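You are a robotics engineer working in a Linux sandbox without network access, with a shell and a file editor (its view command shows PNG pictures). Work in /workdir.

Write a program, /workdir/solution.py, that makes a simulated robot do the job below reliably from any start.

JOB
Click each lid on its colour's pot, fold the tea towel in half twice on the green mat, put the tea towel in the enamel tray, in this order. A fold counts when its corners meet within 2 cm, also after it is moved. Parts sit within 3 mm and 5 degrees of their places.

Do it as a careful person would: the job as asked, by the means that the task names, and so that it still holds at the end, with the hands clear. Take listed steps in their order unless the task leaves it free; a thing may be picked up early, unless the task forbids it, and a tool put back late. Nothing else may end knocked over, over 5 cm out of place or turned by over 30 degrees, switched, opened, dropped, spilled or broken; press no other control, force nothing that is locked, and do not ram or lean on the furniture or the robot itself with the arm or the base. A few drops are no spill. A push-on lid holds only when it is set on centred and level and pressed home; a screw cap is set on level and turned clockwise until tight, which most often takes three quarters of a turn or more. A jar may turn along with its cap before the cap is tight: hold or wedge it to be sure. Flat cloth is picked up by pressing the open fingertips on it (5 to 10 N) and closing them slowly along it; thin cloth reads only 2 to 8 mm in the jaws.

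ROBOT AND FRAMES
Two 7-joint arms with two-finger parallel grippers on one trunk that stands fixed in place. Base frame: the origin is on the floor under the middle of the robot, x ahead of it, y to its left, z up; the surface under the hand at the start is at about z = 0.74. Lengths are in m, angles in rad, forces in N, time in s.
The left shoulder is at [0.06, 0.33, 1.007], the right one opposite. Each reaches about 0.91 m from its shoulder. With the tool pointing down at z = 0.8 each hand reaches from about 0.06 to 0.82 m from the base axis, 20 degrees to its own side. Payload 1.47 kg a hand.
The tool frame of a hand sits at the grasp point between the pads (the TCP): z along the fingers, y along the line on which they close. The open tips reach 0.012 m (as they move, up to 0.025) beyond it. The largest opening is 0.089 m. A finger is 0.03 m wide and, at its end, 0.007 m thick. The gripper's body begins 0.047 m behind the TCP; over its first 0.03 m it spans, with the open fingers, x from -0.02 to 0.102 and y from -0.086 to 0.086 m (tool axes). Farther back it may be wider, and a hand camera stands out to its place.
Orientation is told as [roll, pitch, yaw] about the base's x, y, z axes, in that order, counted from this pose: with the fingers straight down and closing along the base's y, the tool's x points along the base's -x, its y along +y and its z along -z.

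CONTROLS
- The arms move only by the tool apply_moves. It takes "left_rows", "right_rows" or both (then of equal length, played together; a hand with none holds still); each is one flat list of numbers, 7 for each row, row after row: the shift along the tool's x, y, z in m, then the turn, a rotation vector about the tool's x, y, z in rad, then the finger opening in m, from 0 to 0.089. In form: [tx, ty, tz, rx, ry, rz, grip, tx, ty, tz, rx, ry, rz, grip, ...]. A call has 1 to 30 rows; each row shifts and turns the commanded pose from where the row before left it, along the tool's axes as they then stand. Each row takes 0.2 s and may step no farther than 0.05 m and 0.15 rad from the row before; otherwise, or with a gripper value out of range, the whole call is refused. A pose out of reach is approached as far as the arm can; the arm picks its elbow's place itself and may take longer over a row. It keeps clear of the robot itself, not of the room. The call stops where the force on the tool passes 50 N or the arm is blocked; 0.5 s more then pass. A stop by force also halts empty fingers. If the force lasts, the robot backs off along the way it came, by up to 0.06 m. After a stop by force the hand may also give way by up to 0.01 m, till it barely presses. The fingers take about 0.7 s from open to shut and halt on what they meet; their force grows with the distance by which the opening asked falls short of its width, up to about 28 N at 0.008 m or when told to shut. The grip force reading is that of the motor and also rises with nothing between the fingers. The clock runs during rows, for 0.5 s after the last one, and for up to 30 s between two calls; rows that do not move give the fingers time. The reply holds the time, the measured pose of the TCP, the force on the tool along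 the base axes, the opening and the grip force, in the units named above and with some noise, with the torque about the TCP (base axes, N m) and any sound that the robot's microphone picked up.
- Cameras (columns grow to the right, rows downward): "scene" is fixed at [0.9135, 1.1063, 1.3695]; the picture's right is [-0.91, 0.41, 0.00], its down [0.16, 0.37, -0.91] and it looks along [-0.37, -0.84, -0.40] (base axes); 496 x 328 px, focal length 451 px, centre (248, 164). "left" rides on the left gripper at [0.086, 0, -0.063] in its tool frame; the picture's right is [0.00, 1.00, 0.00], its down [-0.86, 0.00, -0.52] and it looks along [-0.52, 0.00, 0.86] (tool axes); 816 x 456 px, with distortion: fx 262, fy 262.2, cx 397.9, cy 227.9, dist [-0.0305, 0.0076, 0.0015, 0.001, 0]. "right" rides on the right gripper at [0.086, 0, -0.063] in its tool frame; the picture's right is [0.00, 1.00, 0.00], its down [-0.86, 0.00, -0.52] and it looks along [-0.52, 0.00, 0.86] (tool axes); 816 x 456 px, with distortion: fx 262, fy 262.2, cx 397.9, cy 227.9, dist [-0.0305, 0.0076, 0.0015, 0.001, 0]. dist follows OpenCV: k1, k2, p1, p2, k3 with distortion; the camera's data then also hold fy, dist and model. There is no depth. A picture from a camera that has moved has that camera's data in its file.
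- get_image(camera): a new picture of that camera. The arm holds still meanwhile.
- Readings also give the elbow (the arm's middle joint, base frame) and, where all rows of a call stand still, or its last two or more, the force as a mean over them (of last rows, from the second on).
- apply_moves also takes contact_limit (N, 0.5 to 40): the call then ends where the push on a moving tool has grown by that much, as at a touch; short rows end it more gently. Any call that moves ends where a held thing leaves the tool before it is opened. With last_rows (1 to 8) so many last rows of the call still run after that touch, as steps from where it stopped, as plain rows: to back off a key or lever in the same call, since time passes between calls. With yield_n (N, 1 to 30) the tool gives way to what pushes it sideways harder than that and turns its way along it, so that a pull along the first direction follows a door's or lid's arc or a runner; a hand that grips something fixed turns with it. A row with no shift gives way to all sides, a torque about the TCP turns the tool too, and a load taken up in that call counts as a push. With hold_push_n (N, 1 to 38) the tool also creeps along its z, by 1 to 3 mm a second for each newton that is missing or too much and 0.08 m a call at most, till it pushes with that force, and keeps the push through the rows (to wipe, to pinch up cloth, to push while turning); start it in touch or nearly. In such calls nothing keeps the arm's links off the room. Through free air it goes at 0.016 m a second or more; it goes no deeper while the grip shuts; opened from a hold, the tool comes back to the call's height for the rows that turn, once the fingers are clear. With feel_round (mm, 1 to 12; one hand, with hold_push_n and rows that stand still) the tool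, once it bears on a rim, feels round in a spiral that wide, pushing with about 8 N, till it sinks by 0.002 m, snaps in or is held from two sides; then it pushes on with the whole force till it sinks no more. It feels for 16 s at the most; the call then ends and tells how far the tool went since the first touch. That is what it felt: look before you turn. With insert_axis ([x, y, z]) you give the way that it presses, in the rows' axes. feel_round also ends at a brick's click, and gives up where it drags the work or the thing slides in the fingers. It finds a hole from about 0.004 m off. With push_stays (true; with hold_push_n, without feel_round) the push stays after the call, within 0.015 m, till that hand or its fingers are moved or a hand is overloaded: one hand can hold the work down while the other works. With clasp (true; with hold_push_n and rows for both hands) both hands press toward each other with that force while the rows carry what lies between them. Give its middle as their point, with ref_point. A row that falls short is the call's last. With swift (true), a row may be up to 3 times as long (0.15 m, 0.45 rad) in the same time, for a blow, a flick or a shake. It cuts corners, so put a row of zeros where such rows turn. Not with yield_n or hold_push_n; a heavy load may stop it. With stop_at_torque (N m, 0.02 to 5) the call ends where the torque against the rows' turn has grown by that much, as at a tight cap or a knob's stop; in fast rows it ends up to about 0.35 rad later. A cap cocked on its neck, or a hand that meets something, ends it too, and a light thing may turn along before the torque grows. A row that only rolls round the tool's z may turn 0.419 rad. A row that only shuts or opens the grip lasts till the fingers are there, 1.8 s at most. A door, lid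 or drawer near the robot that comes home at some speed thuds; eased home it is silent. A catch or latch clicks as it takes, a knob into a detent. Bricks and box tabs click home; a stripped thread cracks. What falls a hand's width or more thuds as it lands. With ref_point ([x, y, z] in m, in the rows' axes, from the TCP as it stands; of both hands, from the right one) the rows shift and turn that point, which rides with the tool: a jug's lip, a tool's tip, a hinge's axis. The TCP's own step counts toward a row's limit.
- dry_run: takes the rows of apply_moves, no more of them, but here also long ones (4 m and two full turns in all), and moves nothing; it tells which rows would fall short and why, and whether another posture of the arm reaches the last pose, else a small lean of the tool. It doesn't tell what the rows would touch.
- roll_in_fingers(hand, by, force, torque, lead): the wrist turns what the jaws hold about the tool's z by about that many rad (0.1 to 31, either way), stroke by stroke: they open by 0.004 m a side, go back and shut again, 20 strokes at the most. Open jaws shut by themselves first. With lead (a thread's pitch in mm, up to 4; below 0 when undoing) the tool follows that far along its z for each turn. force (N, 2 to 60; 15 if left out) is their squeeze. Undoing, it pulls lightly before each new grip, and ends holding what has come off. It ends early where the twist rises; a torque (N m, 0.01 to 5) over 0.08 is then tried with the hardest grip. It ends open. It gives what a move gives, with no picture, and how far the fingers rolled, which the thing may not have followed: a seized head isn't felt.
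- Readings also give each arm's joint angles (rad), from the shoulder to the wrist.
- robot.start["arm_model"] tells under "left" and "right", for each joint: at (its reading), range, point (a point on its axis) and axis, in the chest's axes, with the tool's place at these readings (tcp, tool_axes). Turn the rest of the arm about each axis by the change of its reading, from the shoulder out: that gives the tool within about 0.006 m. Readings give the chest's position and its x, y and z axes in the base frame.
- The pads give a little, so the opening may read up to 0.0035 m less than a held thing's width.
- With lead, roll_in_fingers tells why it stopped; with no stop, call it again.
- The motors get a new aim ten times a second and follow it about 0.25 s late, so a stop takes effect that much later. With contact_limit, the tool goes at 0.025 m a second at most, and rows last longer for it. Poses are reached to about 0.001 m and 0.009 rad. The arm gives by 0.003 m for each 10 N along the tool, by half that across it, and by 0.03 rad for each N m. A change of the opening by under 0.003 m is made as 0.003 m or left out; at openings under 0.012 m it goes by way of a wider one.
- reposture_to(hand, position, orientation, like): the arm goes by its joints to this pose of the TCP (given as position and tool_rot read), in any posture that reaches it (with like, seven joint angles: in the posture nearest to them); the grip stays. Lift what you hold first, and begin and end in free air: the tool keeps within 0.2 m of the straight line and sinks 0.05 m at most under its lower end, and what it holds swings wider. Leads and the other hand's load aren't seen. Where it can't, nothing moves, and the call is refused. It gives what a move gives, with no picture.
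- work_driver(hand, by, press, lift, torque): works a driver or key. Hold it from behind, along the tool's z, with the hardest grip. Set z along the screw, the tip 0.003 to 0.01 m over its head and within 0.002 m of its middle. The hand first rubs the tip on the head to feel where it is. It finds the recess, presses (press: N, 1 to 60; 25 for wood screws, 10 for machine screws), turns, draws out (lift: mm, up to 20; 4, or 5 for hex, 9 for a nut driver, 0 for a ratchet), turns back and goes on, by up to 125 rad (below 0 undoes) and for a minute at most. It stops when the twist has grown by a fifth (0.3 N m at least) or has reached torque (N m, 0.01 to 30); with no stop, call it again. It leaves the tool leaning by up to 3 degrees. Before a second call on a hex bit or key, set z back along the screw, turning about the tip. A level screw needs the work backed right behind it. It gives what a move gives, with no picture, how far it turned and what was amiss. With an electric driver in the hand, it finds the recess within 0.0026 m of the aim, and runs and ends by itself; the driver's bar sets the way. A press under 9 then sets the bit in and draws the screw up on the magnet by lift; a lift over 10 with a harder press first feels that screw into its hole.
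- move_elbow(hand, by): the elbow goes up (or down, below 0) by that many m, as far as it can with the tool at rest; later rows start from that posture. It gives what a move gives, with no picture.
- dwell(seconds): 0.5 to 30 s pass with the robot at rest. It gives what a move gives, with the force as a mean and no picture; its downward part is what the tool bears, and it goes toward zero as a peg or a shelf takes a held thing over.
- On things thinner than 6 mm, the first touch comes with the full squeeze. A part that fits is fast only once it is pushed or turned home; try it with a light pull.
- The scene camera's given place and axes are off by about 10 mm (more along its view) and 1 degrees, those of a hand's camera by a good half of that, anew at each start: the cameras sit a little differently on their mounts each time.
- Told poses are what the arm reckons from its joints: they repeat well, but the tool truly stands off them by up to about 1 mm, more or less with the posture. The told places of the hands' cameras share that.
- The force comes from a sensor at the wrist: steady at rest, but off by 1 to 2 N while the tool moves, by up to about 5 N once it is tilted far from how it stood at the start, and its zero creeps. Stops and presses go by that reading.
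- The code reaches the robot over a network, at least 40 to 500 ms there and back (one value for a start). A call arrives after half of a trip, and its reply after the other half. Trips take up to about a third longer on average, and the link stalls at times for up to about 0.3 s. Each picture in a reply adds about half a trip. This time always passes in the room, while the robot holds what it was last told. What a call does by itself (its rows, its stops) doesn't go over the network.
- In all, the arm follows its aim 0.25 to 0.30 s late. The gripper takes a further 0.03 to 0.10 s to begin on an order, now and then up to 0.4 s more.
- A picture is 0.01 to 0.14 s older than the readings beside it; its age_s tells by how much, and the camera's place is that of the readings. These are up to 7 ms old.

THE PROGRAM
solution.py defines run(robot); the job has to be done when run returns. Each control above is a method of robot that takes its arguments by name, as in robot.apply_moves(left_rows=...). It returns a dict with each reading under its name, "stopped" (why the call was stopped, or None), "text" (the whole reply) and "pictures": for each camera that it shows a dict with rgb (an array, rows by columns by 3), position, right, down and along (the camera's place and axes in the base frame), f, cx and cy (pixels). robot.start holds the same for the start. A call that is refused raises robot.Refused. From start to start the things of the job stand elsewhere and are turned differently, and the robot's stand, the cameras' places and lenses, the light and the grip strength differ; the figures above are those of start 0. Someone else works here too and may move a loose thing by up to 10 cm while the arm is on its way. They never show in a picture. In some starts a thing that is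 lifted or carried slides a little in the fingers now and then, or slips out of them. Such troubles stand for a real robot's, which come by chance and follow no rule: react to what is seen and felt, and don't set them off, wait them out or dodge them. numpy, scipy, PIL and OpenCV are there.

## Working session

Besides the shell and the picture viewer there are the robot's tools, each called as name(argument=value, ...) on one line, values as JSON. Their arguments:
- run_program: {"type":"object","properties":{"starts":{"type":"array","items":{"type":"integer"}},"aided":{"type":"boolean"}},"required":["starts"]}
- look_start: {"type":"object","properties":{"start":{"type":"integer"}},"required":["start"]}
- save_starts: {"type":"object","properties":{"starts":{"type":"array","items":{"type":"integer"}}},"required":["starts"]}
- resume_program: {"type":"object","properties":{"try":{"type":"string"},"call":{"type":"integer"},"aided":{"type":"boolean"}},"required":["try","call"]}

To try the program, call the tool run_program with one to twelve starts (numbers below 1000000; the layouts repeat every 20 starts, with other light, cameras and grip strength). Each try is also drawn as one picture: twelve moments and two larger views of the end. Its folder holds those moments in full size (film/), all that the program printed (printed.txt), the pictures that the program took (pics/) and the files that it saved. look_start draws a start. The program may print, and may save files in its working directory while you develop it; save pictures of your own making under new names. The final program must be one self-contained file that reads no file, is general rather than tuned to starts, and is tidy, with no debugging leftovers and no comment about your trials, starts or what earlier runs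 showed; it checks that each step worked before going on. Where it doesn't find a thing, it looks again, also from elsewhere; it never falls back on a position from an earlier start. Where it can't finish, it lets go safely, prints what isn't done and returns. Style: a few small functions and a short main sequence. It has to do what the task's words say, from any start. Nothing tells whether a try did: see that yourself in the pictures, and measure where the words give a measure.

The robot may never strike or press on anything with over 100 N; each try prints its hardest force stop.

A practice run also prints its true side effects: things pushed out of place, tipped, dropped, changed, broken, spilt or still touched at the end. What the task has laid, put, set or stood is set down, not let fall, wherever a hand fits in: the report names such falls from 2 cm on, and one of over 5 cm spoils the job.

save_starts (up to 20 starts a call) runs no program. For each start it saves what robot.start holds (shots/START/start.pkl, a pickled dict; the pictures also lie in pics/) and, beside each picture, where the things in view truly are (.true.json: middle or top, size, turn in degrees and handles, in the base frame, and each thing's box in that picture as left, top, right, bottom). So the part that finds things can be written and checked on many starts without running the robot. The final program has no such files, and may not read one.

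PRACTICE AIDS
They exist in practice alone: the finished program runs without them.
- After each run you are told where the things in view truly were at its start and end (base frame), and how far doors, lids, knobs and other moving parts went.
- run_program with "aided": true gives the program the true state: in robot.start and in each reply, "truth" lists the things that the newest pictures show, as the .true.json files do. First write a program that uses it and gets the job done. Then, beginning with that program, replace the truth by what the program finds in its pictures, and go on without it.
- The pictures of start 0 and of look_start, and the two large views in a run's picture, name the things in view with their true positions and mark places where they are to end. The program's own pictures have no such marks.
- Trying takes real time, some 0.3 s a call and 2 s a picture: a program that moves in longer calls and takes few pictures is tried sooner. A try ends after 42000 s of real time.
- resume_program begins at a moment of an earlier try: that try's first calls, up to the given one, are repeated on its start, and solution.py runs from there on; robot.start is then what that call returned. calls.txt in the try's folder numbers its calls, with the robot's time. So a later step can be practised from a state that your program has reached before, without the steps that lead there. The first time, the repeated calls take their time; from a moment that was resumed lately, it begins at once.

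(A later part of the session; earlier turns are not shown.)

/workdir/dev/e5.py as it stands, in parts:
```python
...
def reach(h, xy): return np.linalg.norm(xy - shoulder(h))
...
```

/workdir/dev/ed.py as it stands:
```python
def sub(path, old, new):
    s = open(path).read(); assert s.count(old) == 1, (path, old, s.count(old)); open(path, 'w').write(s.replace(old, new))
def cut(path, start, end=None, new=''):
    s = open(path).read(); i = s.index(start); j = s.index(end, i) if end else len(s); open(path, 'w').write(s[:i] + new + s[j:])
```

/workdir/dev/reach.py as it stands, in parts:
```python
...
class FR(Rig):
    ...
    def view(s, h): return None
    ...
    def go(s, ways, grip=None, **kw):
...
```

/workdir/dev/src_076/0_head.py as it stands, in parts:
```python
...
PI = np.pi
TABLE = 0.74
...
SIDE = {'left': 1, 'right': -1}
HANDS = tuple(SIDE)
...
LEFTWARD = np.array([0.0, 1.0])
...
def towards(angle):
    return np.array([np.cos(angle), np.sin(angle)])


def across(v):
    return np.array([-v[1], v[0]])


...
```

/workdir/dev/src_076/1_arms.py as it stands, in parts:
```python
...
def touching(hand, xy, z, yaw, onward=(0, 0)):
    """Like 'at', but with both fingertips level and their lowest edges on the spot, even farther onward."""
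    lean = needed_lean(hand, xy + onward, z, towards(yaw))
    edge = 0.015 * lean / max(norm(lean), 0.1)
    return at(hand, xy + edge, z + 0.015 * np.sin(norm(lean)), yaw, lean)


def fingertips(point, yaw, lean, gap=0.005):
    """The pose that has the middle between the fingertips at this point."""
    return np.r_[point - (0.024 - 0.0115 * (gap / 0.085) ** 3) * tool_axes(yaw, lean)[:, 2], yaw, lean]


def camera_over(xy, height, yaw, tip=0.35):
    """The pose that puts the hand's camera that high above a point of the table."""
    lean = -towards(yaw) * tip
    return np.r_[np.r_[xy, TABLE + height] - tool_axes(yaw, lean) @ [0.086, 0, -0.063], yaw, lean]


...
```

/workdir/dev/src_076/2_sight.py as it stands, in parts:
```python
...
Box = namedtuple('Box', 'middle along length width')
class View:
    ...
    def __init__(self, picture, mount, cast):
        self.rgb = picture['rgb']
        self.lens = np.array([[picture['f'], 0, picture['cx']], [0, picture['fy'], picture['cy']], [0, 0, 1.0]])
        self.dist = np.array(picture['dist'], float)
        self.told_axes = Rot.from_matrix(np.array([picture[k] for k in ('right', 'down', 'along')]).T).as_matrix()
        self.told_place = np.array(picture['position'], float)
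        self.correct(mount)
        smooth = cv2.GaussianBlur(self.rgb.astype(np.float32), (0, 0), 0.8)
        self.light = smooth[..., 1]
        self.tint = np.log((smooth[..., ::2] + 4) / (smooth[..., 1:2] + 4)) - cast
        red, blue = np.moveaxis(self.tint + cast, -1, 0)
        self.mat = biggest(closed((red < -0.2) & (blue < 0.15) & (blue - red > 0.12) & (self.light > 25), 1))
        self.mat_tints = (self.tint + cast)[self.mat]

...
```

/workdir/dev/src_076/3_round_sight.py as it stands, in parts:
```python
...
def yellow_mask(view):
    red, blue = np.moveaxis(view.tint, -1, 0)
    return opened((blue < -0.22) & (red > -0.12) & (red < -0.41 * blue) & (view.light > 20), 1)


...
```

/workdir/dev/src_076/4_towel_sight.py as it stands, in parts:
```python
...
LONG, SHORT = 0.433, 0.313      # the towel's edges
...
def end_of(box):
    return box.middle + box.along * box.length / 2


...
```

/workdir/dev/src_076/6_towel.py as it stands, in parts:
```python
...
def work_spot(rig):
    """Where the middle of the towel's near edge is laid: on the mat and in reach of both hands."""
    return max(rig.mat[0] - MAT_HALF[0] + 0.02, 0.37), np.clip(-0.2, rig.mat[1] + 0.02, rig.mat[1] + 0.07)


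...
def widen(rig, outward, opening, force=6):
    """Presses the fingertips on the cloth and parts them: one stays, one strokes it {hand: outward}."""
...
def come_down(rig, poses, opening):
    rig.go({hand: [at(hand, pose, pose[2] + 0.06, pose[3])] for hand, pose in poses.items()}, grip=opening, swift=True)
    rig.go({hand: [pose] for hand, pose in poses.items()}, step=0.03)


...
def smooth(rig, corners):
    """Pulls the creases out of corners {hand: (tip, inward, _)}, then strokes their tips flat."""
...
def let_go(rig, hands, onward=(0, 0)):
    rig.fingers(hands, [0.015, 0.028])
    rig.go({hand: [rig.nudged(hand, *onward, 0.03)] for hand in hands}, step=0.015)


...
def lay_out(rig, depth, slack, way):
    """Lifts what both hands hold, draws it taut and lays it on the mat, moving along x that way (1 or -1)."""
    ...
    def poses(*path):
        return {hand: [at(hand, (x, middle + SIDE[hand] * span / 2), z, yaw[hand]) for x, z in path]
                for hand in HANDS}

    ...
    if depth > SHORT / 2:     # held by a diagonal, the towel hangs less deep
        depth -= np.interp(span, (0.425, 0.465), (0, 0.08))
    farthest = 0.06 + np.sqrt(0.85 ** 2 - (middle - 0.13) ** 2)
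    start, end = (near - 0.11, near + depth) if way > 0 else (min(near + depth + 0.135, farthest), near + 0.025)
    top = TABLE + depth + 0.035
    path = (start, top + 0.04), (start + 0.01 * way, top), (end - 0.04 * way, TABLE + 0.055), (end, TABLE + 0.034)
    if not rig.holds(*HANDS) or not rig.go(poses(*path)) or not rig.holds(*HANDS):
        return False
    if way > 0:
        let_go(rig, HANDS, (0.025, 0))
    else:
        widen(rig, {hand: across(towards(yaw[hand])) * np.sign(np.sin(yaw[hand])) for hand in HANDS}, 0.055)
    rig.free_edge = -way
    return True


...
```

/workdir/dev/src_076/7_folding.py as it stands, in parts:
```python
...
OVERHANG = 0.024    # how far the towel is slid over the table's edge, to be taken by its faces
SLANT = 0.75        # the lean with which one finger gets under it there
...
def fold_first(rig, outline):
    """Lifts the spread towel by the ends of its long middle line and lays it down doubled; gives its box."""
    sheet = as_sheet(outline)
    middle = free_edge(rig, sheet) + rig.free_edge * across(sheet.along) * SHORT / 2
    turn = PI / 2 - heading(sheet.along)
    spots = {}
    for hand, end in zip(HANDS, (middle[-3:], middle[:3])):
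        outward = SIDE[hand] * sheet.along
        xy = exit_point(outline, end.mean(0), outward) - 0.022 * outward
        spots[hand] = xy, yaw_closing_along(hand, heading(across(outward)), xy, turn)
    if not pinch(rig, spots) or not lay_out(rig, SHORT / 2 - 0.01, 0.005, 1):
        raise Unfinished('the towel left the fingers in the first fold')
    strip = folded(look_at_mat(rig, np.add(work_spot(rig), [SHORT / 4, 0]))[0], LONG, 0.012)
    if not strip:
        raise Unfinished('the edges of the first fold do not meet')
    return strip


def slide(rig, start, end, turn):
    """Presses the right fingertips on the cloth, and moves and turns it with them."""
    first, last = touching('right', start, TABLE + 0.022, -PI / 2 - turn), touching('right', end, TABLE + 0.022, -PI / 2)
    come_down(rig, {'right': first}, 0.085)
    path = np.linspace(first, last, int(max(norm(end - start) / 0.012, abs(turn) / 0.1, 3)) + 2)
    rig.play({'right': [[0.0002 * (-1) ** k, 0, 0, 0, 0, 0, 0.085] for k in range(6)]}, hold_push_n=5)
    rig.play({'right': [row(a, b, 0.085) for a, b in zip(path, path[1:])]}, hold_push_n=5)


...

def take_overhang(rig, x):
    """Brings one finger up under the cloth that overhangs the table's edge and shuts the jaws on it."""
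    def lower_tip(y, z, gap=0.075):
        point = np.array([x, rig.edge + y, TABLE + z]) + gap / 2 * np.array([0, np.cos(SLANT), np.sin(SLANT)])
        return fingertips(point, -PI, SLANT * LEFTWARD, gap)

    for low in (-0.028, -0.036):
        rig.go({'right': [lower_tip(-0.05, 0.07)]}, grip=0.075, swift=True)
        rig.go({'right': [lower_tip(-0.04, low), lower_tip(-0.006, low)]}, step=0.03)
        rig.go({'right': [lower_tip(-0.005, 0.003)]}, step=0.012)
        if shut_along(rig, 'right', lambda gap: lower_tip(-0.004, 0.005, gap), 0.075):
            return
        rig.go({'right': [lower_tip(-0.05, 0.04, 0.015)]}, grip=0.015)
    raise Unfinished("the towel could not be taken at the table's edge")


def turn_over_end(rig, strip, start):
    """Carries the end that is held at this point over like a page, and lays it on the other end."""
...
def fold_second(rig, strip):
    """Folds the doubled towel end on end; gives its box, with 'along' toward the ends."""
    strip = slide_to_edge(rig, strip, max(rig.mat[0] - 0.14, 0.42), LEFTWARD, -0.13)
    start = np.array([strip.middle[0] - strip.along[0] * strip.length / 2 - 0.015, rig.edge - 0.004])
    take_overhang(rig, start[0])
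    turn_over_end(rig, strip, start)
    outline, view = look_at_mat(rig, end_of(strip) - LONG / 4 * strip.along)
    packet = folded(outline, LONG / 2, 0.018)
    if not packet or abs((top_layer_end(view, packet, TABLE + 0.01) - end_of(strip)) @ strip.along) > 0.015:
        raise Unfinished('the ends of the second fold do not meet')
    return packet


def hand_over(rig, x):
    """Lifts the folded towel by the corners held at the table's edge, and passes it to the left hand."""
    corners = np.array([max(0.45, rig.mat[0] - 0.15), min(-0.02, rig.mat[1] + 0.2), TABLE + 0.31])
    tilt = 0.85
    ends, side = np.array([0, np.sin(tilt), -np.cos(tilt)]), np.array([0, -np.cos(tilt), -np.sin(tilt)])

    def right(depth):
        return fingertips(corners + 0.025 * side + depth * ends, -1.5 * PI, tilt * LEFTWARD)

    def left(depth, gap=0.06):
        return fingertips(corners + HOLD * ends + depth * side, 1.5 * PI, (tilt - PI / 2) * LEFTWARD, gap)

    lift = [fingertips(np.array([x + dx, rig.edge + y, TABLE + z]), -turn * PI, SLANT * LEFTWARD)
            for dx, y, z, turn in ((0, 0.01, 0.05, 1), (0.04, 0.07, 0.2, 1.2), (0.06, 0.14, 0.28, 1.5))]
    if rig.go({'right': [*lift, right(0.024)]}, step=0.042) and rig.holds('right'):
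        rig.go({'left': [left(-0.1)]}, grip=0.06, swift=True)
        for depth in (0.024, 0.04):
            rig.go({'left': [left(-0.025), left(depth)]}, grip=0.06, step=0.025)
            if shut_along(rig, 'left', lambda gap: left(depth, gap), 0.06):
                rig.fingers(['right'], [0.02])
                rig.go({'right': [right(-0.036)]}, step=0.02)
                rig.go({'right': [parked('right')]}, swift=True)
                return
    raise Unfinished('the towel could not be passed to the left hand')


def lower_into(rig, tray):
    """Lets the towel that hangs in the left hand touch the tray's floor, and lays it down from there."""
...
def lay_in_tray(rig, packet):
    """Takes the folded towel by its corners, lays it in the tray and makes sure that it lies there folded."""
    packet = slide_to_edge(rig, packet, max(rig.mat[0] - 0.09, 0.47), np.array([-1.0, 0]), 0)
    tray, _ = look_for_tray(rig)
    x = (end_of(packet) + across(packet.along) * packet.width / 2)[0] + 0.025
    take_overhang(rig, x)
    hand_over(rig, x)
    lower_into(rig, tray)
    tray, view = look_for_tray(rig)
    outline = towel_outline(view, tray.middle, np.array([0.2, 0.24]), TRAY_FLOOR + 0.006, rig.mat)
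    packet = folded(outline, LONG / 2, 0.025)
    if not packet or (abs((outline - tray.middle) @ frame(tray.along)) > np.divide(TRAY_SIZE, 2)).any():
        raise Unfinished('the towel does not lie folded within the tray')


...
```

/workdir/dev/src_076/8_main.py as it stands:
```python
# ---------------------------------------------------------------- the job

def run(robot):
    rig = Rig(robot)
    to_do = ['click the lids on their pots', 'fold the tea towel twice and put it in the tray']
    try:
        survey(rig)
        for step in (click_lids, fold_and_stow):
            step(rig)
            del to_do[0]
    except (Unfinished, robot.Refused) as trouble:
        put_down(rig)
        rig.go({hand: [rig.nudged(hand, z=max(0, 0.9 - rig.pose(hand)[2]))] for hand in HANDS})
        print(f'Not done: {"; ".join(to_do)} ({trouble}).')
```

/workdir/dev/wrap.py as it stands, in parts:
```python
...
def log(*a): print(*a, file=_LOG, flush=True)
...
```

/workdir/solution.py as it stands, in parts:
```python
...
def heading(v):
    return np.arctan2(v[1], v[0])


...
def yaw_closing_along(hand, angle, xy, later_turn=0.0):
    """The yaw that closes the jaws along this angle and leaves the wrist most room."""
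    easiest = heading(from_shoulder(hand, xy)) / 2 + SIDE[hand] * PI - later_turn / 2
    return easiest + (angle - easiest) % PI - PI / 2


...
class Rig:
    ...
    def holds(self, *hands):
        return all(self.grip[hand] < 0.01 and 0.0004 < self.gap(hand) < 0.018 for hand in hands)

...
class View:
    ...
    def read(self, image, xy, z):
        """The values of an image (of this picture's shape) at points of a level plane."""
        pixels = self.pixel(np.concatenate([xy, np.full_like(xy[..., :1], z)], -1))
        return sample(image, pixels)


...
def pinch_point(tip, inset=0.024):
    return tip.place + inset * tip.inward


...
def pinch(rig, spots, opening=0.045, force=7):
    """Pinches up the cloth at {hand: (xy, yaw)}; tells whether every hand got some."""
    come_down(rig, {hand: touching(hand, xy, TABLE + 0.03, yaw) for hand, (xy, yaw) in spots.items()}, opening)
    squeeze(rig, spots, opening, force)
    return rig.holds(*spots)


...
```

```bash
cd /workdir; for f in full.sh mk.sh wrap.py ed.py sh.sh dsum.py crop.py reach.py kin.py; do echo "=== $f"; cat dev/$f; done
```

```text
=== full.sh
#!/bin/bash
cd /workdir; cat src/8_main.py $1 > /tmp/x.py
dev/mk.sh /tmp/x.py "calibrate click_lids look_for_set fit_lid pick_lid seat_lid press_lid look_for_edge spread fetch lay_out drag_out smooth smoothed pinch_tips best_pair fold_first fold_second slide_to_edge folded top_layer_end take_overhang turn_over_end hand_over find_tray lower_into lay_in_tray $2"
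=== mk.sh
#!/bin/bash
# usage: mk.sh main.py "traced names"
cd /workdir; { cat src/[0-7]_*.py; cat $1; echo "TRACE = '$2'.split()"; cat dev/wrap.py; } > solution.py; python3 -m pyflakes solution.py 2>/dev/null; python3 -c "import ast;ast.parse(open('/workdir/solution.py').read())"
=== wrap.py


# ======== development wrapper
import pickle as _pickle, time as _time
_LOG = open('log.txt', 'w'); LIDLOG = [False]
def log(*a): print(*a, file=_LOG, flush=True)
def _short(v):
    if isinstance(v, np.ndarray): return str(v.round(4).tolist()) if v.size < 13 else '<%s>' % (v.shape,)
    if isinstance(v, (float, np.floating)): return '%.4f' % v
    if isinstance(v, dict): return '{' + ', '.join('%s: %s' % (k, _short(x)) for k, x in v.items()) + '}'
    if isinstance(v, (list, tuple)): return '(' + ', '.join(map(_short, v[:8])) + ')'
    if isinstance(v, (Rig, View)): return type(v).__name__
    return str(v)
def _towel(r):
    T = [x for x in r.get('truth') or [] if x['name'] == 'tea towel']
    if not T: return ''
    C = np.array(T[0]['own_corners'])
    return 'D%s Z%s' % ([int(1e3 * norm(C[i] - C[j])) for i, j in ((0, 3), (1, 2), (0, 1), (2, 3), (0, 2), (1, 3))], [int(round(1e3 * (z - 0.74))) for z in C[:, 2]])
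class _Proxy:
    def __init__(s, robot): s._r = robot; s.start = robot.start; s.Refused = robot.Refused; s.n = 0; s.k = 0; s.rig = None
    def __getattr__(s, name):
        f = getattr(s._r, name)
        if name == 'dry_run': return f
        def call(**kw):
            t = _time.time(); r = f(**kw); s.k += 1
            if name == 'get_image':
                s.n += 1; _pickle.dump(r, open('shot%03d_%s.pkl' % (s.n, kw['camera']), 'wb'))
                T = [x for x in r.get('truth') or [] if x['name'] == 'tea towel']; extra = ''
                if T:
                    C = np.array(T[0]['own_corners'])
                    extra = '%s open %.2f d %s' % (C.tolist(), T[0]['lies_open'], [int(1e3 * norm(C[i] - C[j])) for i, j in ((0, 3), (1, 2), (0, 1), (2, 3), (0, 2), (1, 3))])
                if LIDLOG[0]: extra = ' '.join('%s t%d' % (x['centre'], x['tilt']) for x in sorted(r.get('truth') or [], key=lambda x: x.get('centre', [0, 0])[1]) if x['name'] in ('pot lid', 'finger paint set'))
                log('  #%d shot%03d_%s' % (s.k, s.n, kw['camera']), extra)
            else:
                hs = [h for h in HANDS if h + '_rows' in kw or kw.get('hand') == h]
                log('  #%d t=%.1f real %.0f' % (s.k, r['time_s'], _time.time() - t), *['%s %s %s F%s gap %.4f %s' % (h[0], r[h + '_position'], np.round(r[h + '_tool_rot'], 2).tolist(), r[h + '_wrist_force'], r[h + '_finger_gap'], r[h + '_gripper_force']) for h in hs],
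                    {k: v for k, v in kw.items() if 'rows' not in k and k != 'swift'} or '', r['stopped'] or '', *[l for l in r['text'].split('\n') if 'heard' in l or 'short' in l or 'felt' in l or 'feel' in l], '' if LIDLOG[0] else _towel(r))
            return r
        return call
def _trace(name):
    f = globals()[name]
    def g(*a, **kw):
        log('>', name, ', '.join(_short(x) for x in a if not isinstance(x, (Rig, View))))
        if name == 'click_lids': LIDLOG[0] = True
        try: r = f(*a, **kw)
        except Unfinished as e: log('! MISHAP', name, e); raise
        finally:
            if name == 'click_lids': LIDLOG[0] = False
        log('<', name, _short(r))
        if name == 'true_up': log('mount', a[0].mount['left'].round(4))
        if name == 'calibrate': log('cast', a[0].cast); log('mat', np.r_[a[0].mount['left'], a[0].mount['right'], a[0].mat].round(4))
        return r
    globals()[name] = g
for _n in TRACE: _trace(_n)
_run = run
def run(robot):
    try: _run(_Proxy(robot))
    except Unfinished as e: log('UNFINISHED', e)
    except Exception:
        import traceback; log(traceback.format_exc()); raise
=== ed.py
def sub(path, old, new):
    s = open(path).read(); assert s.count(old) == 1, (path, old, s.count(old)); open(path, 'w').write(s.replace(old, new))
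def cut(path, start, end=None, new=''):
    s = open(path).read(); i = s.index(start); j = s.index(end, i) if end else len(s); open(path, 'w').write(s[:i] + new + s[j:])
=== sh.sh
#!/bin/bash
sed -E 's/stopped in row.*(got|one)/STOP/; s/real [0-9]+ //; s/F\[[^]]*\] //g; s/\] \[[^]]*\] gap/] g/g' $1/log.txt | cut -c1-${2:-200}
=== dsum.py
import sys,re,numpy as np
for d in sys.argv[1:]:
    L=open(d+'/log.txt').read().split('\n'); print('==',d)
    try: i0=max(i for i,l in enumerate(L) if l.startswith('> fold_first') or l.startswith('> fold_second') and not any(x.startswith('> fold_first') for x in L))
    except ValueError: i0=0
    out=[]
    for l in L[i0:]:
        if l[:2] in('> ','! '):
            n=l.split()[1]
            if n in('fold_first','fold_second','take_overhang','turn_over_end','lay_in_tray','hand_over','lower_into','MISHAP'): out.append('\n '+n+':')
        m=re.search(r' D\[(.*?)\] Z\[(.*?)\]',l)
        if m:
            D=[int(x) for x in m.group(1).split(',')]
            g=re.findall(r'gap (\S+)',l)
            out.append('%d%s'%(max(D) if max(D)<100 else sorted(D)[1], '*' if g and float(g[0])<0.0125 else ''))
        m=re.search(r'shot\d+_\w+ (\[\[.*\]\])',l)
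        if m:
            C=np.array(eval(m.group(1)))
            if np.ptp(C,axis=0).max()<0.06: out.append(str(np.round((C-C[np.argmin(C[:,2])])*1e3).astype(int).tolist()).replace(' ',''))
    print(' '.join(out))
=== crop.py
import sys,re,pickle,glob,cv2,numpy as np
sys.path.insert(0,'/workdir/dev')
from v import sheet
def crop(f,half=95,sc=2.2):
    r=pickle.load(open(f,'rb')); p=list(r['pictures'].values())[0]
    T=[x for x in r['truth'] if x['name']=='tea towel'][0]; C=np.array(T['own_corners'])
    A=np.array([p[k] for k in('right','down','along')]); 
    def px(P):
        l=(P-p['position'])@A.T; return cv2.projectPoints(l.reshape(-1,3),np.zeros(3),np.zeros(3),np.array([[p['f'],0,p['cx']],[0,p['fy'],p['cy']],[0,0,1.]]),np.array(p['dist'],float))[0][:,0]
    c=px(np.array([T['centre']])*0.6+0.4*C.mean(0))[0].astype(int)
    im=cv2.copyMakeBorder(p['rgb'][:,:,::-1],200,200,200,200,cv2.BORDER_CONSTANT)[c[1]+200-half:c[1]+200+half,c[0]+200-half:c[0]+200+half]
    im=cv2.resize(im,None,fx=sc,fy=sc,interpolation=cv2.INTER_CUBIC)
    for k,q in enumerate((px(C)-c+half+0.5)*sc): cv2.circle(im,tuple(q.astype(int)),2,[(0,0,255),(255,0,0),(0,160,0),(0,0,0)][k],-1)
    return im
if __name__=='__main__':
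    cols=int(sys.argv[1]); back=[int(x) for x in sys.argv[2].split(',')]; ims=[];lab=[]
    for d in sys.argv[3:]:
        fs=sorted(glob.glob(d+'/shot*.pkl'))
        for b in back: ims.append(crop(fs[-b],120,1.75)); lab.append(d[-8:]+' '+fs[-b].split('/')[-1][:7])
    sheet(ims,cols,1,lab)
=== reach.py
exec(open('/workdir/dev/p0.py').read())
import kin, inspect
class FR(Rig):
    def __init__(s, mat):
        s.mat = np.array(mat); s.edge = mat[1] - 0.35; s.grip = dict(left=OPEN, right=OPEN); s.P = {h: parked(h) for h in HANDS}; s.q = dict(left=None, right=None); s.rep = {}; s.last = {'stopped': None}
    def pose(s, h): return s.P[h].copy()
    def holds(s, *h): return True
    def view(s, h): return None
    def play(s, rows, **kw): return True
    def go(s, ways, grip=None, **kw):
        who = inspect.stack()[1].function
        for h, poses in ways.items():
            for k, p in enumerate(poses):
                s.P[h] = np.array(p); R = tool_axes(p[3], p[4:]); axis = R[:, 2]
                w = np.r_[from_shoulder(h, p), p[2] - 1.007] - 0.247 * axis
                r = np.hypot(norm(np.cross(w, axis)) - 0.076, w @ axis)
                q, e = kin.ik(h, p[:3], R, s.q[h], it=40)
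                if e > 0.002: q, e = kin.ik(h, p[:3], R, None, it=120)
                s.q[h] = q
                q7 = SIDE[h] * (p[3] - heading(w[:2])) - PI
                if e > 0.002 or r > 0.625 or abs(q7) > 2.7: print('   ', who, h, k, p.round(2), 'r %.3f e %.3f q7 %.2f' % (r, e, q7), q.round(1))
        return True
find_tray = lambda v: None
for mat in ((0.5,-0.22),(0.6,-0.22),(0.5,-0.27),(0.55,-0.17),(0.5,-0.12),(0.65,-0.17),(0.6,-0.32),(0.55,-0.12),(0.75,-0.17),(0.45,-0.22)):
    print(mat); rig = FR(mat)
    rig.go({'right': [camera_over(rig.mat + [-0.12, -0.35], 0.25, -PI), camera_over(np.add(work_spot(rig), [SHORT / 4 - 0.02, 0]), 0.3, -PI)]})
    x = max(rig.mat[0] - 0.14, 0.42); strip = Box(np.array([x, rig.edge - OVERHANG + LONG / 2]), LEFTWARD, LONG, SHORT / 2)
    slide(rig, np.add(work_spot(rig), [SHORT / 4, -0.13]), strip.middle - [0, 0.13], 0)
    rig.go({'right': [touching('right', strip.middle - [0, 0.13], TABLE + 0.022, -PI / 2), camera_over(strip.middle - [0.02, 0], 0.3, -PI)]})
    take_overhang(rig, x - 0.015); turn_over_end(rig, strip, np.array([x - 0.015, rig.edge - 0.004]))
    px = max(rig.mat[0] - 0.09, 0.47); aim = np.array([px, rig.edge - OVERHANG + 0.08])
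    slide(rig, strip.middle + [0, 0.108], aim, PI / 2)
    rig.go({'right': [touching('right', aim, TABLE + 0.022, -PI / 2), camera_over(aim - [0.02, 0], 0.3, -PI)]})
    rig.go({'left': [camera_over(rig.mat + s, 0.34, PI, 0.45) for s in ((0, 0.49), (0.06, 0.56))]})
    take_overhang(rig, px - 0.085); hand_over(rig, px - 0.085)
    lower_into(rig, Box(rig.mat + [0.05, 0.49], LEFTWARD, 0.3, 0.235))
=== kin.py
import numpy as np, pickle
from scipy.spatial.transform import Rotation as Rot
DOWN = np.diag([-1.0, 1.0, -1.0])
M = pickle.load(open('/workdir/shots/0/start.pkl','rb'))['arm_model']
CH = np.array([0,0,1.007])
def rod(a,t):
    K=np.array([[0,-a[2],a[1]],[a[2],0,-a[0]],[-a[1],a[0],0]])
    return np.eye(3)+np.sin(t)*K+(1-np.cos(t))*K@K
def fk(h,q):
    m=M[h]; R=np.eye(3); t=np.zeros(3); P=[];A=[]
    for p,a,q0,qi in zip(m['point'],m['axis'],m['at'],q):
        p=np.array(p);a=np.array(a)/np.linalg.norm(a)
        P.append(R@p+t+CH);A.append(R@a)
        r=rod(a,qi-q0); t=t+R@(p-r@p); R=R@r
    return R@np.array(m['tcp'])+t+CH, R@np.array(m['tool_axes']).T, np.array(P), np.array(A)
def ik(h,p,R,q=None,it=150):
    m=M[h]; lo,hi=np.array(m['range']).T
    s=1 if h=='right' else -1
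    if q is None:
        az=np.arctan2(p[1]+0.33*s,p[0]-0.06)
        q=np.array([s*az,0.3,0,1.6,0,1.3,0.])
    q=np.array(q,float)
    for i in range(it):
        t,T,P,A=fk(h,q)
        e=np.r_[p-t,0.3*Rot.from_matrix(R@T.T).as_rotvec()]
        J=np.vstack([np.cross(A,t-P).T,0.3*A.T])
        Ji=J.T@np.linalg.inv(J@J.T+1e-4*np.eye(6))
        dq=Ji@e
        if i<it-20:
            n=np.zeros(7); n[2]=-0.1*q[2]; dq+=(np.eye(7)-Ji@J)@n
        dq*=min(1,0.3/np.abs(dq).max())
        q=np.clip(q+dq,lo,hi)
    return q,np.linalg.norm(e)
def rot(yaw=0,pitch=0,roll=0):
    return Rot.from_euler('xyz',[roll,pitch,yaw]).as_matrix()@DOWN
if __name__=='__main__':
    np.set_printoptions(precision=3,suppress=True)
    for h in ('left','right'):
        t,T,P,A=fk(h,np.zeros(7)); print(h,t,T,P,A,sep='\n')
    for r in (0.2,0.25,0.3,0.5,0.65,0.7,0.72,0.75,0.78,0.8,0.85):
      for tilt in (0,0.2,0.4,0.6):
        q,e=ik('right',np.array([0.06+r,-0.33,0.76]),rot(np.pi,tilt))
        print(r,tilt,q,round(e,4))
```

```bash
cd /workdir; cat > /tmp/e1.py <<'EOF'
import sys; sys.path.insert(0,'/workdir/dev')
from ed import *
sub('src/2_sight.py', """        self.light = smooth[..., 1]
""", """        self.light = smooth[..., 1]
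        self.overlit_yellow = (self.light > 232) & (smooth[..., 0] < 1.04 * self.light) & (smooth[..., 2] < 0.91 * self.light)
""")
sub('src/3_round_sight.py', "(view.light > 20), 1)", "(view.light > 20) | view.overlit_yellow, 1)")
f='src/6_towel.py'
sub(f, "np.clip(-0.2, rig.mat[1] + 0.02, rig.mat[1] + 0.07)", "rig.mat[1] + 0.02")
sub(f, "rig.go({hand: [pose] for hand, pose in poses.items()}, step=0.03)", "rig.go({hand: [pose] for hand, pose in poses.items()}, step=0.016)")
sub(f, """    if way > 0:
        let_go(rig, HANDS, (0.025, 0))
    else:
        widen(rig, {hand: across(towards(yaw[hand])) * np.sign(np.sin(yaw[hand])) for hand in HANDS}, 0.055)
""", """    if way > 0 or depth < SHORT / 2:
        let_go(rig, HANDS, (0.025 * way, 0))
    else:
        closing = {hand: across(towards(yaw[hand])) for hand in HANDS}
        widen(rig, {hand: line * np.sign(line @ [-1, SIDE[hand]]) for hand, line in closing.items()}, 0.055)
""")
f='src/7_folding.py'
sub(f, "lay_out(rig, SHORT / 2 - 0.01, 0.005, 1)", "lay_out(rig, SHORT / 2 - 0.01, 0.005, -1)")
sub(f, "np.add(work_spot(rig), [SHORT / 4, 0])", "np.add(work_spot(rig), [0.02 + SHORT / 4, 0])")
sub(f, "first, last = touching('right', start, TABLE + 0.022, -PI / 2 - turn), touching('right', end, TABLE + 0.022, -PI / 2)",
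       "first, last = [touching('right', xy, TABLE + 0.022, yaw - 1.5 * PI) for xy, yaw in ((start, -turn), (end, 0))]")
sub(f, "def take_overhang(rig, x):", "def take_overhang(rig, x, yaw):")
sub(f, "return fingertips(point, -PI, SLANT * LEFTWARD, gap)", "return fingertips(point, yaw, SLANT * LEFTWARD, gap)")
sub(f, "strip.length / 2 - 0.015, rig.edge", "strip.length / 2 + 0.005, rig.edge")
sub(f, "take_overhang(rig, start[0])", "take_overhang(rig, start[0], -PI)")
sub(f, "((0, 0.01, 0.05, 1), (0.04, 0.07, 0.2, 1.2), (0.06, 0.14, 0.28, 1.5))", "((0, 0.01, 0.05, 2), (-0.04, 0.07, 0.2, 1.8), (-0.06, 0.14, 0.28, 1.5))")
sub(f, "max(rig.mat[0] - 0.09, 0.47), np.array([-1.0, 0]), 0)", "max(rig.mat[0] - 0.17, 0.35), np.array([1.0, 0]), 0)")
sub(f, """    x = (end_of(packet) + across(packet.along) * packet.width / 2)[0] + 0.025
    take_overhang(rig, x)""", """    x = (end_of(packet) - across(packet.along) * packet.width / 2)[0] - 0.025
    take_overhang(rig, x, -2 * PI)""")
f='dev/reach.py'
cut(f, "    take_overhang(rig, x - 0.015)", None, """    take_overhang(rig, x + 0.005, -PI); turn_over_end(rig, strip, np.array([x + 0.005, rig.edge - 0.004]))
    px = max(rig.mat[0] - 0.17, 0.35); aim = np.array([px, rig.edge - OVERHANG + 0.08])
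    slide(rig, strip.middle + [0, 0.108], aim, -PI / 2)
    rig.go({'right': [touching('right', aim, TABLE + 0.022, -1.5 * PI), camera_over(aim - [0.02, 0], 0.3, -PI)]})
    take_overhang(rig, px + 0.083, -2 * PI); hand_over(rig, px + 0.083)
    lower_into(rig, Box(rig.mat + [0.05, 0.49], LEFTWARD, 0.3, 0.235))
""")
EOF
python3 /tmp/e1.py; cat dev/p0.py; python3 dev/reach.py
```

```text
exec(open('/workdir/dev/l0.py').read())
import re
from v import sheet
def rig_of(rundir):
    L = open('/workdir/runs/%s/log.txt' % rundir).read(); x = np.array(re.findall(r'\nmat \[([^\]]*)\]', L)[-1].split(), float)
    m = re.findall(r"\ncast .*?\[(.*?)\].*?\[(.*?)\]", L)
    cast = dict(zip(HANDS, [np.array(c.split(','), float) for c in m[-1]])) if m else {'left': np.array([0.04, -0.02]), 'right': np.array([0.0, 0.0])}
    return {'left': x[:6], 'right': x[6:12]}, cast, x[12:14]
def shot(d, n, base=None):
    f = glob.glob('/workdir/runs/%s/shot%03d_*.pkl' % (d, n))[0]; h = f.split('_')[-1][:-4]
    r = pickle.load(open(f, 'rb')); mount, cast, mat = rig_of(base or d)
    T = [x for x in r.get('truth') or [] if x['name'] == 'tea towel']
    return View(r['pictures'][h], mount[h], cast[h]), (np.array(T[0]['own_corners']) if T else None)
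def plan(view, centre, half, z, cell=0.0005, marks=()):
    cells = grid(np.array(centre) - half, np.array(centre) + half, cell)
    im = view.read(view.rgb, cells, z)[::-1, ::-1, ::-1].clip(0, 255).astype(np.uint8).copy()
    for p, col in marks:
        i = (np.array(centre) + half - p[:2]) / cell
        cv2.circle(im, (int(round(i[1])), int(round(i[0]))), 2, col, -1)
    return im
COL = [(0, 0, 255), (255, 0, 0), (255, 255, 0), (255, 0, 255)]   # c0 red, c1 blue, c2 cyan, c3 magenta
(0.5, -0.22)
(0.6, -0.22)
(0.5, -0.27)
(0.55, -0.17)
(0.5, -0.12)
(0.65, -0.17)
(0.6, -0.32)
    take_overhang right 0 [ 0.51 -0.7   0.85 -6.28  0.    0.75] r 0.644 e 0.000 q7 2.27 [-0.9  1.2 -0.   0.6  0.5  1.9  2.3]
    take_overhang right 0 [ 0.51 -0.69  0.75 -6.28  0.    0.75] r 0.635 e 0.000 q7 2.28 [-0.9  1.2 -0.   0.8  0.5  1.7  2.2]
(0.55, -0.12)
(0.75, -0.17)
    turn_over_end right 1 [ 0.62 -0.07  0.82 -3.14 -0.   -0.7 ] r 0.627 e 0.000 q7 0.65 [ 0.7  1.1  0.   0.9 -0.5  1.6  0.7]
    take_overhang right 0 [ 0.66 -0.55  0.85 -6.28  0.    0.75] r 0.650 e 0.001 q7 2.57 [-0.6  1.3  0.3  0.4  0.4  1.8  2.6]
    take_overhang right 0 [ 0.66 -0.54  0.75 -6.28  0.    0.75] r 0.645 e 0.000 q7 2.58 [-0.6  1.4  0.1  0.6  0.6  1.6  2.5]
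    take_overhang right 1 [ 0.66 -0.51  0.75 -6.28  0.    0.75] r 0.627 e 0.000 q7 2.62 [-0.5  1.2  0.   0.9  0.6  1.5  2.4]
    hand_over right 0 [ 0.66 -0.53  0.81 -6.28  0.    0.75] r 0.634 e 0.000 q7 2.60 [-0.5  1.2  0.   0.8  0.6  1.6  2.5]
(0.45, -0.22)
```

```bash
cd /workdir; diff -r dev/src_076 src | grep '^[<>]' | cut -c1-170
python3 - <<'EOF'
import sys; sys.path.insert(0,'/workdir/dev')
from ed import *
sub('src/7_folding.py', "max(rig.mat[0] - 0.17, 0.35)", "max(rig.mat[0] - 0.18, 0.35)")
EOF
cat dev/var1.py dev/y_var.py | head -60; cat dev/rounds.py dev/v.py
```

```text
>         self.overlit_yellow = (self.light > 232) & (smooth[..., 0] < 1.04 * self.light) & (smooth[..., 2] < 0.91 * self.light)
<     return opened((blue < -0.22) & (red > -0.12) & (red < -0.41 * blue) & (view.light > 20), 1)
>     return opened((blue < -0.22) & (red > -0.12) & (red < -0.41 * blue) & (view.light > 20) | view.overlit_yellow, 1)
<     return max(rig.mat[0] - MAT_HALF[0] + 0.02, 0.37), np.clip(-0.2, rig.mat[1] + 0.02, rig.mat[1] + 0.07)
>     return max(rig.mat[0] - MAT_HALF[0] + 0.02, 0.37), rig.mat[1] + 0.02
<     rig.go({hand: [pose] for hand, pose in poses.items()}, step=0.03)
>     rig.go({hand: [pose] for hand, pose in poses.items()}, step=0.016)
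<     if way > 0:
<         let_go(rig, HANDS, (0.025, 0))
>     if way > 0 or depth < SHORT / 2:
>         let_go(rig, HANDS, (0.025 * way, 0))
<         widen(rig, {hand: across(towards(yaw[hand])) * np.sign(np.sin(yaw[hand])) for hand in HANDS}, 0.055)
>         closing = {hand: across(towards(yaw[hand])) for hand in HANDS}
>         widen(rig, {hand: line * np.sign(line @ [-1, SIDE[hand]]) for hand, line in closing.items()}, 0.055)
<     if not pinch(rig, spots) or not lay_out(rig, SHORT / 2 - 0.01, 0.005, 1):
>     if not pinch(rig, spots) or not lay_out(rig, SHORT / 2 - 0.01, 0.005, -1):
<     strip = folded(look_at_mat(rig, np.add(work_spot(rig), [SHORT / 4, 0]))[0], LONG, 0.012)
>     strip = folded(look_at_mat(rig, np.add(work_spot(rig), [0.02 + SHORT / 4, 0]))[0], LONG, 0.012)
<     first, last = touching('right', start, TABLE + 0.022, -PI / 2 - turn), touching('right', end, TABLE + 0.022, -PI / 2)
>     first, last = [touching('right', xy, TABLE + 0.022, yaw - 1.5 * PI) for xy, yaw in ((start, -turn), (end, 0))]
< def take_overhang(rig, x):
> def take_overhang(rig, x, yaw):
<         return fingertips(point, -PI, SLANT * LEFTWARD, gap)
>         return fingertips(point, yaw, SLANT * LEFTWARD, gap)
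<     start = np.array([strip.middle[0] - strip.along[0] * strip.length / 2 - 0.015, rig.edge - 0.004])
<     take_overhang(rig, start[0])
>     start = np.array([strip.middle[0] - strip.along[0] * strip.length / 2 + 0.005, rig.edge - 0.004])
>     take_overhang(rig, start[0], -PI)
<             for dx, y, z, turn in ((0, 0.01, 0.05, 1), (0.04, 0.07, 0.2, 1.2), (0.06, 0.14, 0.28, 1.5))]
>             for dx, y, z, turn in ((0, 0.01, 0.05, 2), (-0.04, 0.07, 0.2, 1.8), (-0.06, 0.14, 0.28, 1.5))]
<     packet = slide_to_edge(rig, packet, max(rig.mat[0] - 0.09, 0.47), np.array([-1.0, 0]), 0)
>     packet = slide_to_edge(rig, packet, max(rig.mat[0] - 0.17, 0.35), np.array([1.0, 0]), 0)
<     x = (end_of(packet) + across(packet.along) * packet.width / 2)[0] + 0.025
<     take_overhang(rig, x)
>     x = (end_of(packet) - across(packet.along) * packet.width / 2)[0] - 0.025
>     take_overhang(rig, x, -2 * PI)
import os as _os2
_start = int(_os2.getcwd().split('start')[-1])
HOLD = 0.046 if _start in (140, 142, 145, 147, 151, 157) else 0.055
V = dict(th=0.04, back=0.022, way=1, h=0.04)
def turn_over_end(rig, strip, start):
    travel = strip.along * (2 * (strip.middle - start) @ strip.along - V['back'])
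    twist = 2 * heading(strip.along) - PI
    def pose(share, height, lean):
        turn = twist * min(share, 1)
        return fingertips(np.r_[start + share * travel, TABLE + height], turn - PI, lean * towards(PI / 2 + turn))
    h = V['th']
    arc = (0.04, 0.051, 0.7), (0.25, 0.13, 0.3), (0.5, 0.15, -0.1), (0.75, 0.11, -0.5), (0.93, 0.06 + (h - 0.015) / 3, -0.7)
    if not (rig.go({'right': [pose(*stop) for stop in arc]}, step=0.028)
            and rig.go({'right': [pose(1, h, -0.7)]}, step=0.015) and rig.holds('right')):
        raise Unfinished('the towel left the fingers in the second fold')
    rig.view('right')
    rig.fingers(['right'], [0.014])
    rig.go({'right': [pose(1.08, h + 0.005, -0.7), pose(1.15, h + 0.045, -0.7)]}, step=0.012)
def lower_into(rig, tray):
    way, h = V['way'], V['h']
    outward = needed_lean('left', tray.middle + 0.11 * tray.along, TRAY_FLOOR + 0.28)
    def pose(along, height, lean):
        xy = tray.middle + frame(tray.along) @ [way * along, SHORT / 4 - HOLD] - 0.06 * outward
        return fingertips(np.r_[xy, TRAY_FLOOR + height], heading(tray.along) + PI / 2, -way * lean * tray.along + outward)
    rig.go({'left': [pose(-0.11, 0.26, 0)]})
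    tray = find_tray(rig.view('left')) or tray
    down = (-0.11, 0.26, 0), (-0.11, 0.205, 0.1), (-0.06, 0.155, 0.3), (0.05, 0.055, 0.6)
    if not (rig.holds('left') and rig.go({'left': [pose(*stop) for stop in down]}, step=0.028)):
        raise Unfinished('the towel left the fingers on its way to the tray')
    s = 0.08 - 0.65 * (h - 0.017)
    rig.go({'left': [pose(s, h, 0.6)]}, step=0.005, contact_limit=6); rig.view('left')
    rig.fingers(['left'], [0.016])
    rig.go({'left': [pose(s + 0.028, h + 0.009, 0.55), pose(s + 0.04, h + 0.043, 0.3)]}, step=0.012)
import sys
exec(open('/workdir/dev/p0.py').read())
def rounds(d):
    L=open('/workdir/runs/%s/log.txt'%d).read().split('\n'); out=[]; on=False
    for l in L:
        if l.startswith('> spread'): on=2
        if l.startswith(('< spread','L FLAT','UNFIN','! MISHAP spread')): break
        m=re.search(r'shot(\d+)_right',l)
        if on>1 and m: out.append([int(m.group(1)),''])
        elif on and out and l[:2] in('> ','< '):
            w=l.split()
            if w[1]=='lay_out': out[-1][1]+=('L'+w[-1]) if l[0]=='>' else ('' if w[2]=='True' else 'x')
            elif l[0]=='>' and w[1] in('drag_out','smooth'): out[-1][1]+=w[1][0].upper()
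            elif l[0]=='<' and w[1]=='pinch_tips' and w[2]!='True': out[-1][1]+='m'
    return out
if __name__=='__main__':
    ims=[];labs=[]
    for d in sys.argv[3:]:
        mat=rig_of(d)[2]
        for n,act in rounds(d):
            v,C=shot(d,n); o=towel_outline(v,mat,MAT_HALF+0.1,TABLE+0.003,mat)
            c=(o.max(0)+o.min(0))/2 if len(o) else mat; half=np.array([0.22,0.29]); cell=float(sys.argv[2])
            im=plan(v,c,half,TABLE+0.003,cell,[] if C is None else [(p,k) for p,k in zip(C,COL)])
            if len(o):
                f=tips(o,v); p=best_pair(o,f)
                for t in f:
                    i=(c+half-t.place)/cell; cv2.circle(im,(int(i[1]),int(i[0])),7,(255,255,255) if p and any(t is q for q in p.values()) else (0,0,0),1)
                    if t.clean>0.3: j=i-t.long_edge*0.05/cell; cv2.line(im,(int(i[1]),int(i[0])),(int(j[1]),int(j[0])),(255,0,255),1)
            ims.append(im); labs.append('%s/%d %s %.2f'%(d.split('start')[1],n,act,area(o)/LONG/SHORT if len(o) else 0))
    sheet(ims,int(sys.argv[1]),1.0,labs)
import sys, pickle, cv2, numpy as np
def load(f):
    if f.endswith('.pkl'):
        r=pickle.load(open(f,'rb')); return np.ascontiguousarray(list(r['pictures'].values())[0]['rgb'][:,:,::-1])
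    return cv2.imread(f)
def sheet(ims,cols=2,sc=1.0,labels=None,out='/workdir/dev/v.png'):
    h=max(i.shape[0] for i in ims); w=max(i.shape[1] for i in ims); o=[]
    for k,i in enumerate(ims):
        c=np.zeros((h,w,3),np.uint8); c[:i.shape[0],:i.shape[1]]=i
        c=cv2.resize(c,None,fx=sc,fy=sc,interpolation=cv2.INTER_AREA if sc<1 else cv2.INTER_CUBIC)
        if labels: cv2.putText(c,labels[k],(4,14),0,0.45,(0,0,255),1,cv2.LINE_AA)
        o.append(c)
    while len(o)%cols: o.append(np.zeros_like(o[0]))
    cv2.imwrite(out,np.vstack([np.hstack(o[i:i+cols]) for i in range(0,len(o),cols)]))
if __name__=='__main__':
    fs=sys.argv[3:]
    sheet([load(f) for f in fs],int(sys.argv[1]),float(sys.argv[2]),[f.replace('runs/','').replace('.pkl','').replace('.png','') for f in fs])
```

```bash
cd /workdir; python3 - <<'EOF'
import sys; sys.path.insert(0,'/workdir/dev')
from ed import *
sub('dev/wrap.py', "return 'D%s Z%s' % (", "return 'D%s Z%s C%s' % (")
sub('dev/wrap.py', "for z in C[:, 2]])", "for z in C[:, 2]], str(np.round(1e3 * C).astype(int).tolist()).replace(' ', ''))")
sub('dev/sh.sh', "s/real [0-9]+ //;", "s/real [0-9]+ //; s/ C\\[\\[.*//;")
EOF
cat > dev/nolid.py <<'EOF'
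import os as _os2
START = int(_os2.getcwd().split('start')[-1])
def click_lids(rig): pass
EOF
cat > dev/va.py <<'EOF'
_pinch_tips = pinch_tips
def pinch_tips(rig, found, turn):
    if START % 3 != 0: return _pinch_tips(rig, found, turn)
    for inset in (0.024, 0.033):
        spots = {}
        for hand, tip in found.items():
            if rig.holds(hand): continue
            if tip.clean > 0.3:
                short = across(tip.long_edge) * np.sign(across(tip.long_edge) @ tip.inward)
                spots[hand] = tip.place + (inset + 0.002) * tip.long_edge + 0.014 * short, yaw_closing_along(hand, heading(tip.long_edge), tip.place, turn)
            else:
                spots[hand] = pinch_point(tip, inset), yaw_closing_along(hand, heading(tip.inward), tip.place, turn)
        pinch(rig, spots)
        if rig.holds(*found):
            return True
    return False
EOF
cat > dev/nl.sh <<'EOF'
#!/bin/bash
# no-lid build: nl.sh ROUNDS ATTEMPTS [extra...]
cd /workdir; r=$1; a=$2; shift; shift; cat dev/nolid.py "$@" > /tmp/extra.py; dev/full.sh /tmp/extra.py
sed -i "s/for _ in range(30):/for _ in range($r):/; s/for attempt in range(5):/for attempt in range($a):/" solution.py
EOF
chmod +x dev/nl.sh
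cat > dev/cv.py <<'EOF'
"""corner vectors by layer: NL FL FR NR (as they lay before fold 1), relative to their mean, at the stages"""
import sys,re,numpy as np
def stages(d):
    L=open(d+'/log.txt').read().split('\n'); idx=[i for i,l in enumerate(L) if l.startswith('> fold_first')]
    if not idx: return None
    def C(l):
        m=re.search(r' C(\[\[.*\]\])',l)
        if m: return np.array(eval(m.group(1)),float)
        m=re.search(r'shot\d+_\w+ (\[\[.*\]\])',l)
        if m: return np.array(eval(m.group(1)))*1e3
    i0=idx[-1]; k=i0
    while C(L[k]) is None: k-=1
    c=C(L[k]); r=c-c.mean(0); order=[int(np.argmax(r[:,:2]@w)) for w in((-1,1),(1,1),(1,-1),(-1,-1))]
    out=[('flat',c[order])]; last=c
    for l in L[i0:]:
        if C(l) is not None: last=C(l)
        if l[:2] in('< ','! '):
            n=l.split()[1]
            if n in('fold_first','slide_to_edge','take_overhang','turn_over_end','fold_second','hand_over','lower_into','lay_in_tray'): out.append((n,last[order]))
            if n=='MISHAP': out.append(('MISHAP '+' '.join(l.split()[2:]),last[order]))
    return order,out
def fmt(v): return '('+','.join('%3d'%round(x) for x in v)+')'
if __name__=='__main__':
  for d in sys.argv[1:]:
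    s=stages(d)
    if not s: print('==',d,'no fold'); continue
    print('==',d,s[0])
    for n,c in s[1]:
        if n=='flat': print('  flat z',(c[:,2]-740).round().astype(int), 'edges',[int(np.linalg.norm(c[i]-c[(i+1)%4])) for i in range(4)])
        elif np.ptp(c,axis=0).max()>150: print('  %-14s L F-N'%n,fmt(c[1]-c[0]),' R F-N',fmt(c[2]-c[3]),'z',(c[:,2]-740).round().astype(int))
        else: print('  %-14s'%n,*[fmt(v-c[0]) for v in c[1:]],'z0 %d'%(c[0,2]-740),'max %d'%max(np.linalg.norm(a-b) for a in c for b in c))
EOF
dev/nl.sh 14 1 dev/va.py; grep -n "range(14)\|range(1)" solution.py; python3 dev/cv.py runs/076_start141 runs/076_start145
```

```text
963:    for _ in range(14):
1180:    for attempt in range(1):
== runs/076_start141 [3, 0, 1, 2]
  flat z [1 8 2 1] edges [308, 427, 316, 434]
  fold_first     L F-N (  8, -2, -2)  R F-N (  5,  0, -2) z [3 1 2 4]
  slide_to_edge  L F-N (  7, -2, -2)  R F-N (  6,  1, -6) z [  3   1 -12  -6]
  take_overhang  L F-N (  7, -2, -2)  R F-N (  6,  1, -6) z [  3   1 -12  -6]
  turn_over_end  L F-N (  7, -2, -2)  R F-N (  6,  1, -6) z [  3   1 -12  -6]
  fold_second    (  7, -3, -3) (  6, -1,  8) (  2,  0,  7) z0 4 max 11
  slide_to_edge  (  2, 10,  0) (  0,  1, 17) ( -1, -3, 13) z0 -11 max 19
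  take_overhang  (  2, 10,  0) (  0,  1, 17) ( -1, -3, 13) z0 -11 max 19
  hand_over      (  2, 10,  0) (  0,  1, 17) ( -1, -3, 13) z0 -11 max 19
  lower_into     ( 13,  5,  3) ( -4,-11, -4) ( -3, -9,  0) z0 287 max 24
  lay_in_tray    ( 12,  5, -3) ( -3, -7,  2) ( -1,  0,  3) z0 17 max 19
== runs/076_start145 [2, 1, 0, 3]
  flat z [ 1 17  6  1] edges [304, 421, 310, 428]
  fold_first     L F-N (  7,  0, -4)  R F-N (  0,-11, -1) z [5 1 1 2]
  slide_to_edge  L F-N (  7,  1, -4)  R F-N ( -1, -7,-16) z [  5   1 -11   5]
  take_overhang  L F-N (  7,  1, -4)  R F-N ( -1, -7,-16) z [  5   1 -11   5]
  turn_over_end  L F-N (  7,  1, -4)  R F-N ( -1, -7,-16) z [  5   1 -11   5]
  fold_second    (  6,  0,  0) (  5, -5, 25) (  4, -9, 21) z0 1 max 25
  slide_to_edge  (  1, 11, -4) (  5, -2, 29) (  9, -3, 26) z0 -9 max 35
  take_overhang  (  1, 11, -4) (  5, -2, 29) (  9, -3, 26) z0 -9 max 35
  hand_over      (  1, 11, -4) (  5, -2, 29) (  9, -3, 26) z0 -9 max 35
  lower_into     ( 27,  3, -2) (  2,-22,-10) ( -2, -7, -4) z0 289 max 36
  lay_in_tray    ( 26, -5,  0) (-10,-16, 13) ( -5,-10, 13) z0 14 max 39
```

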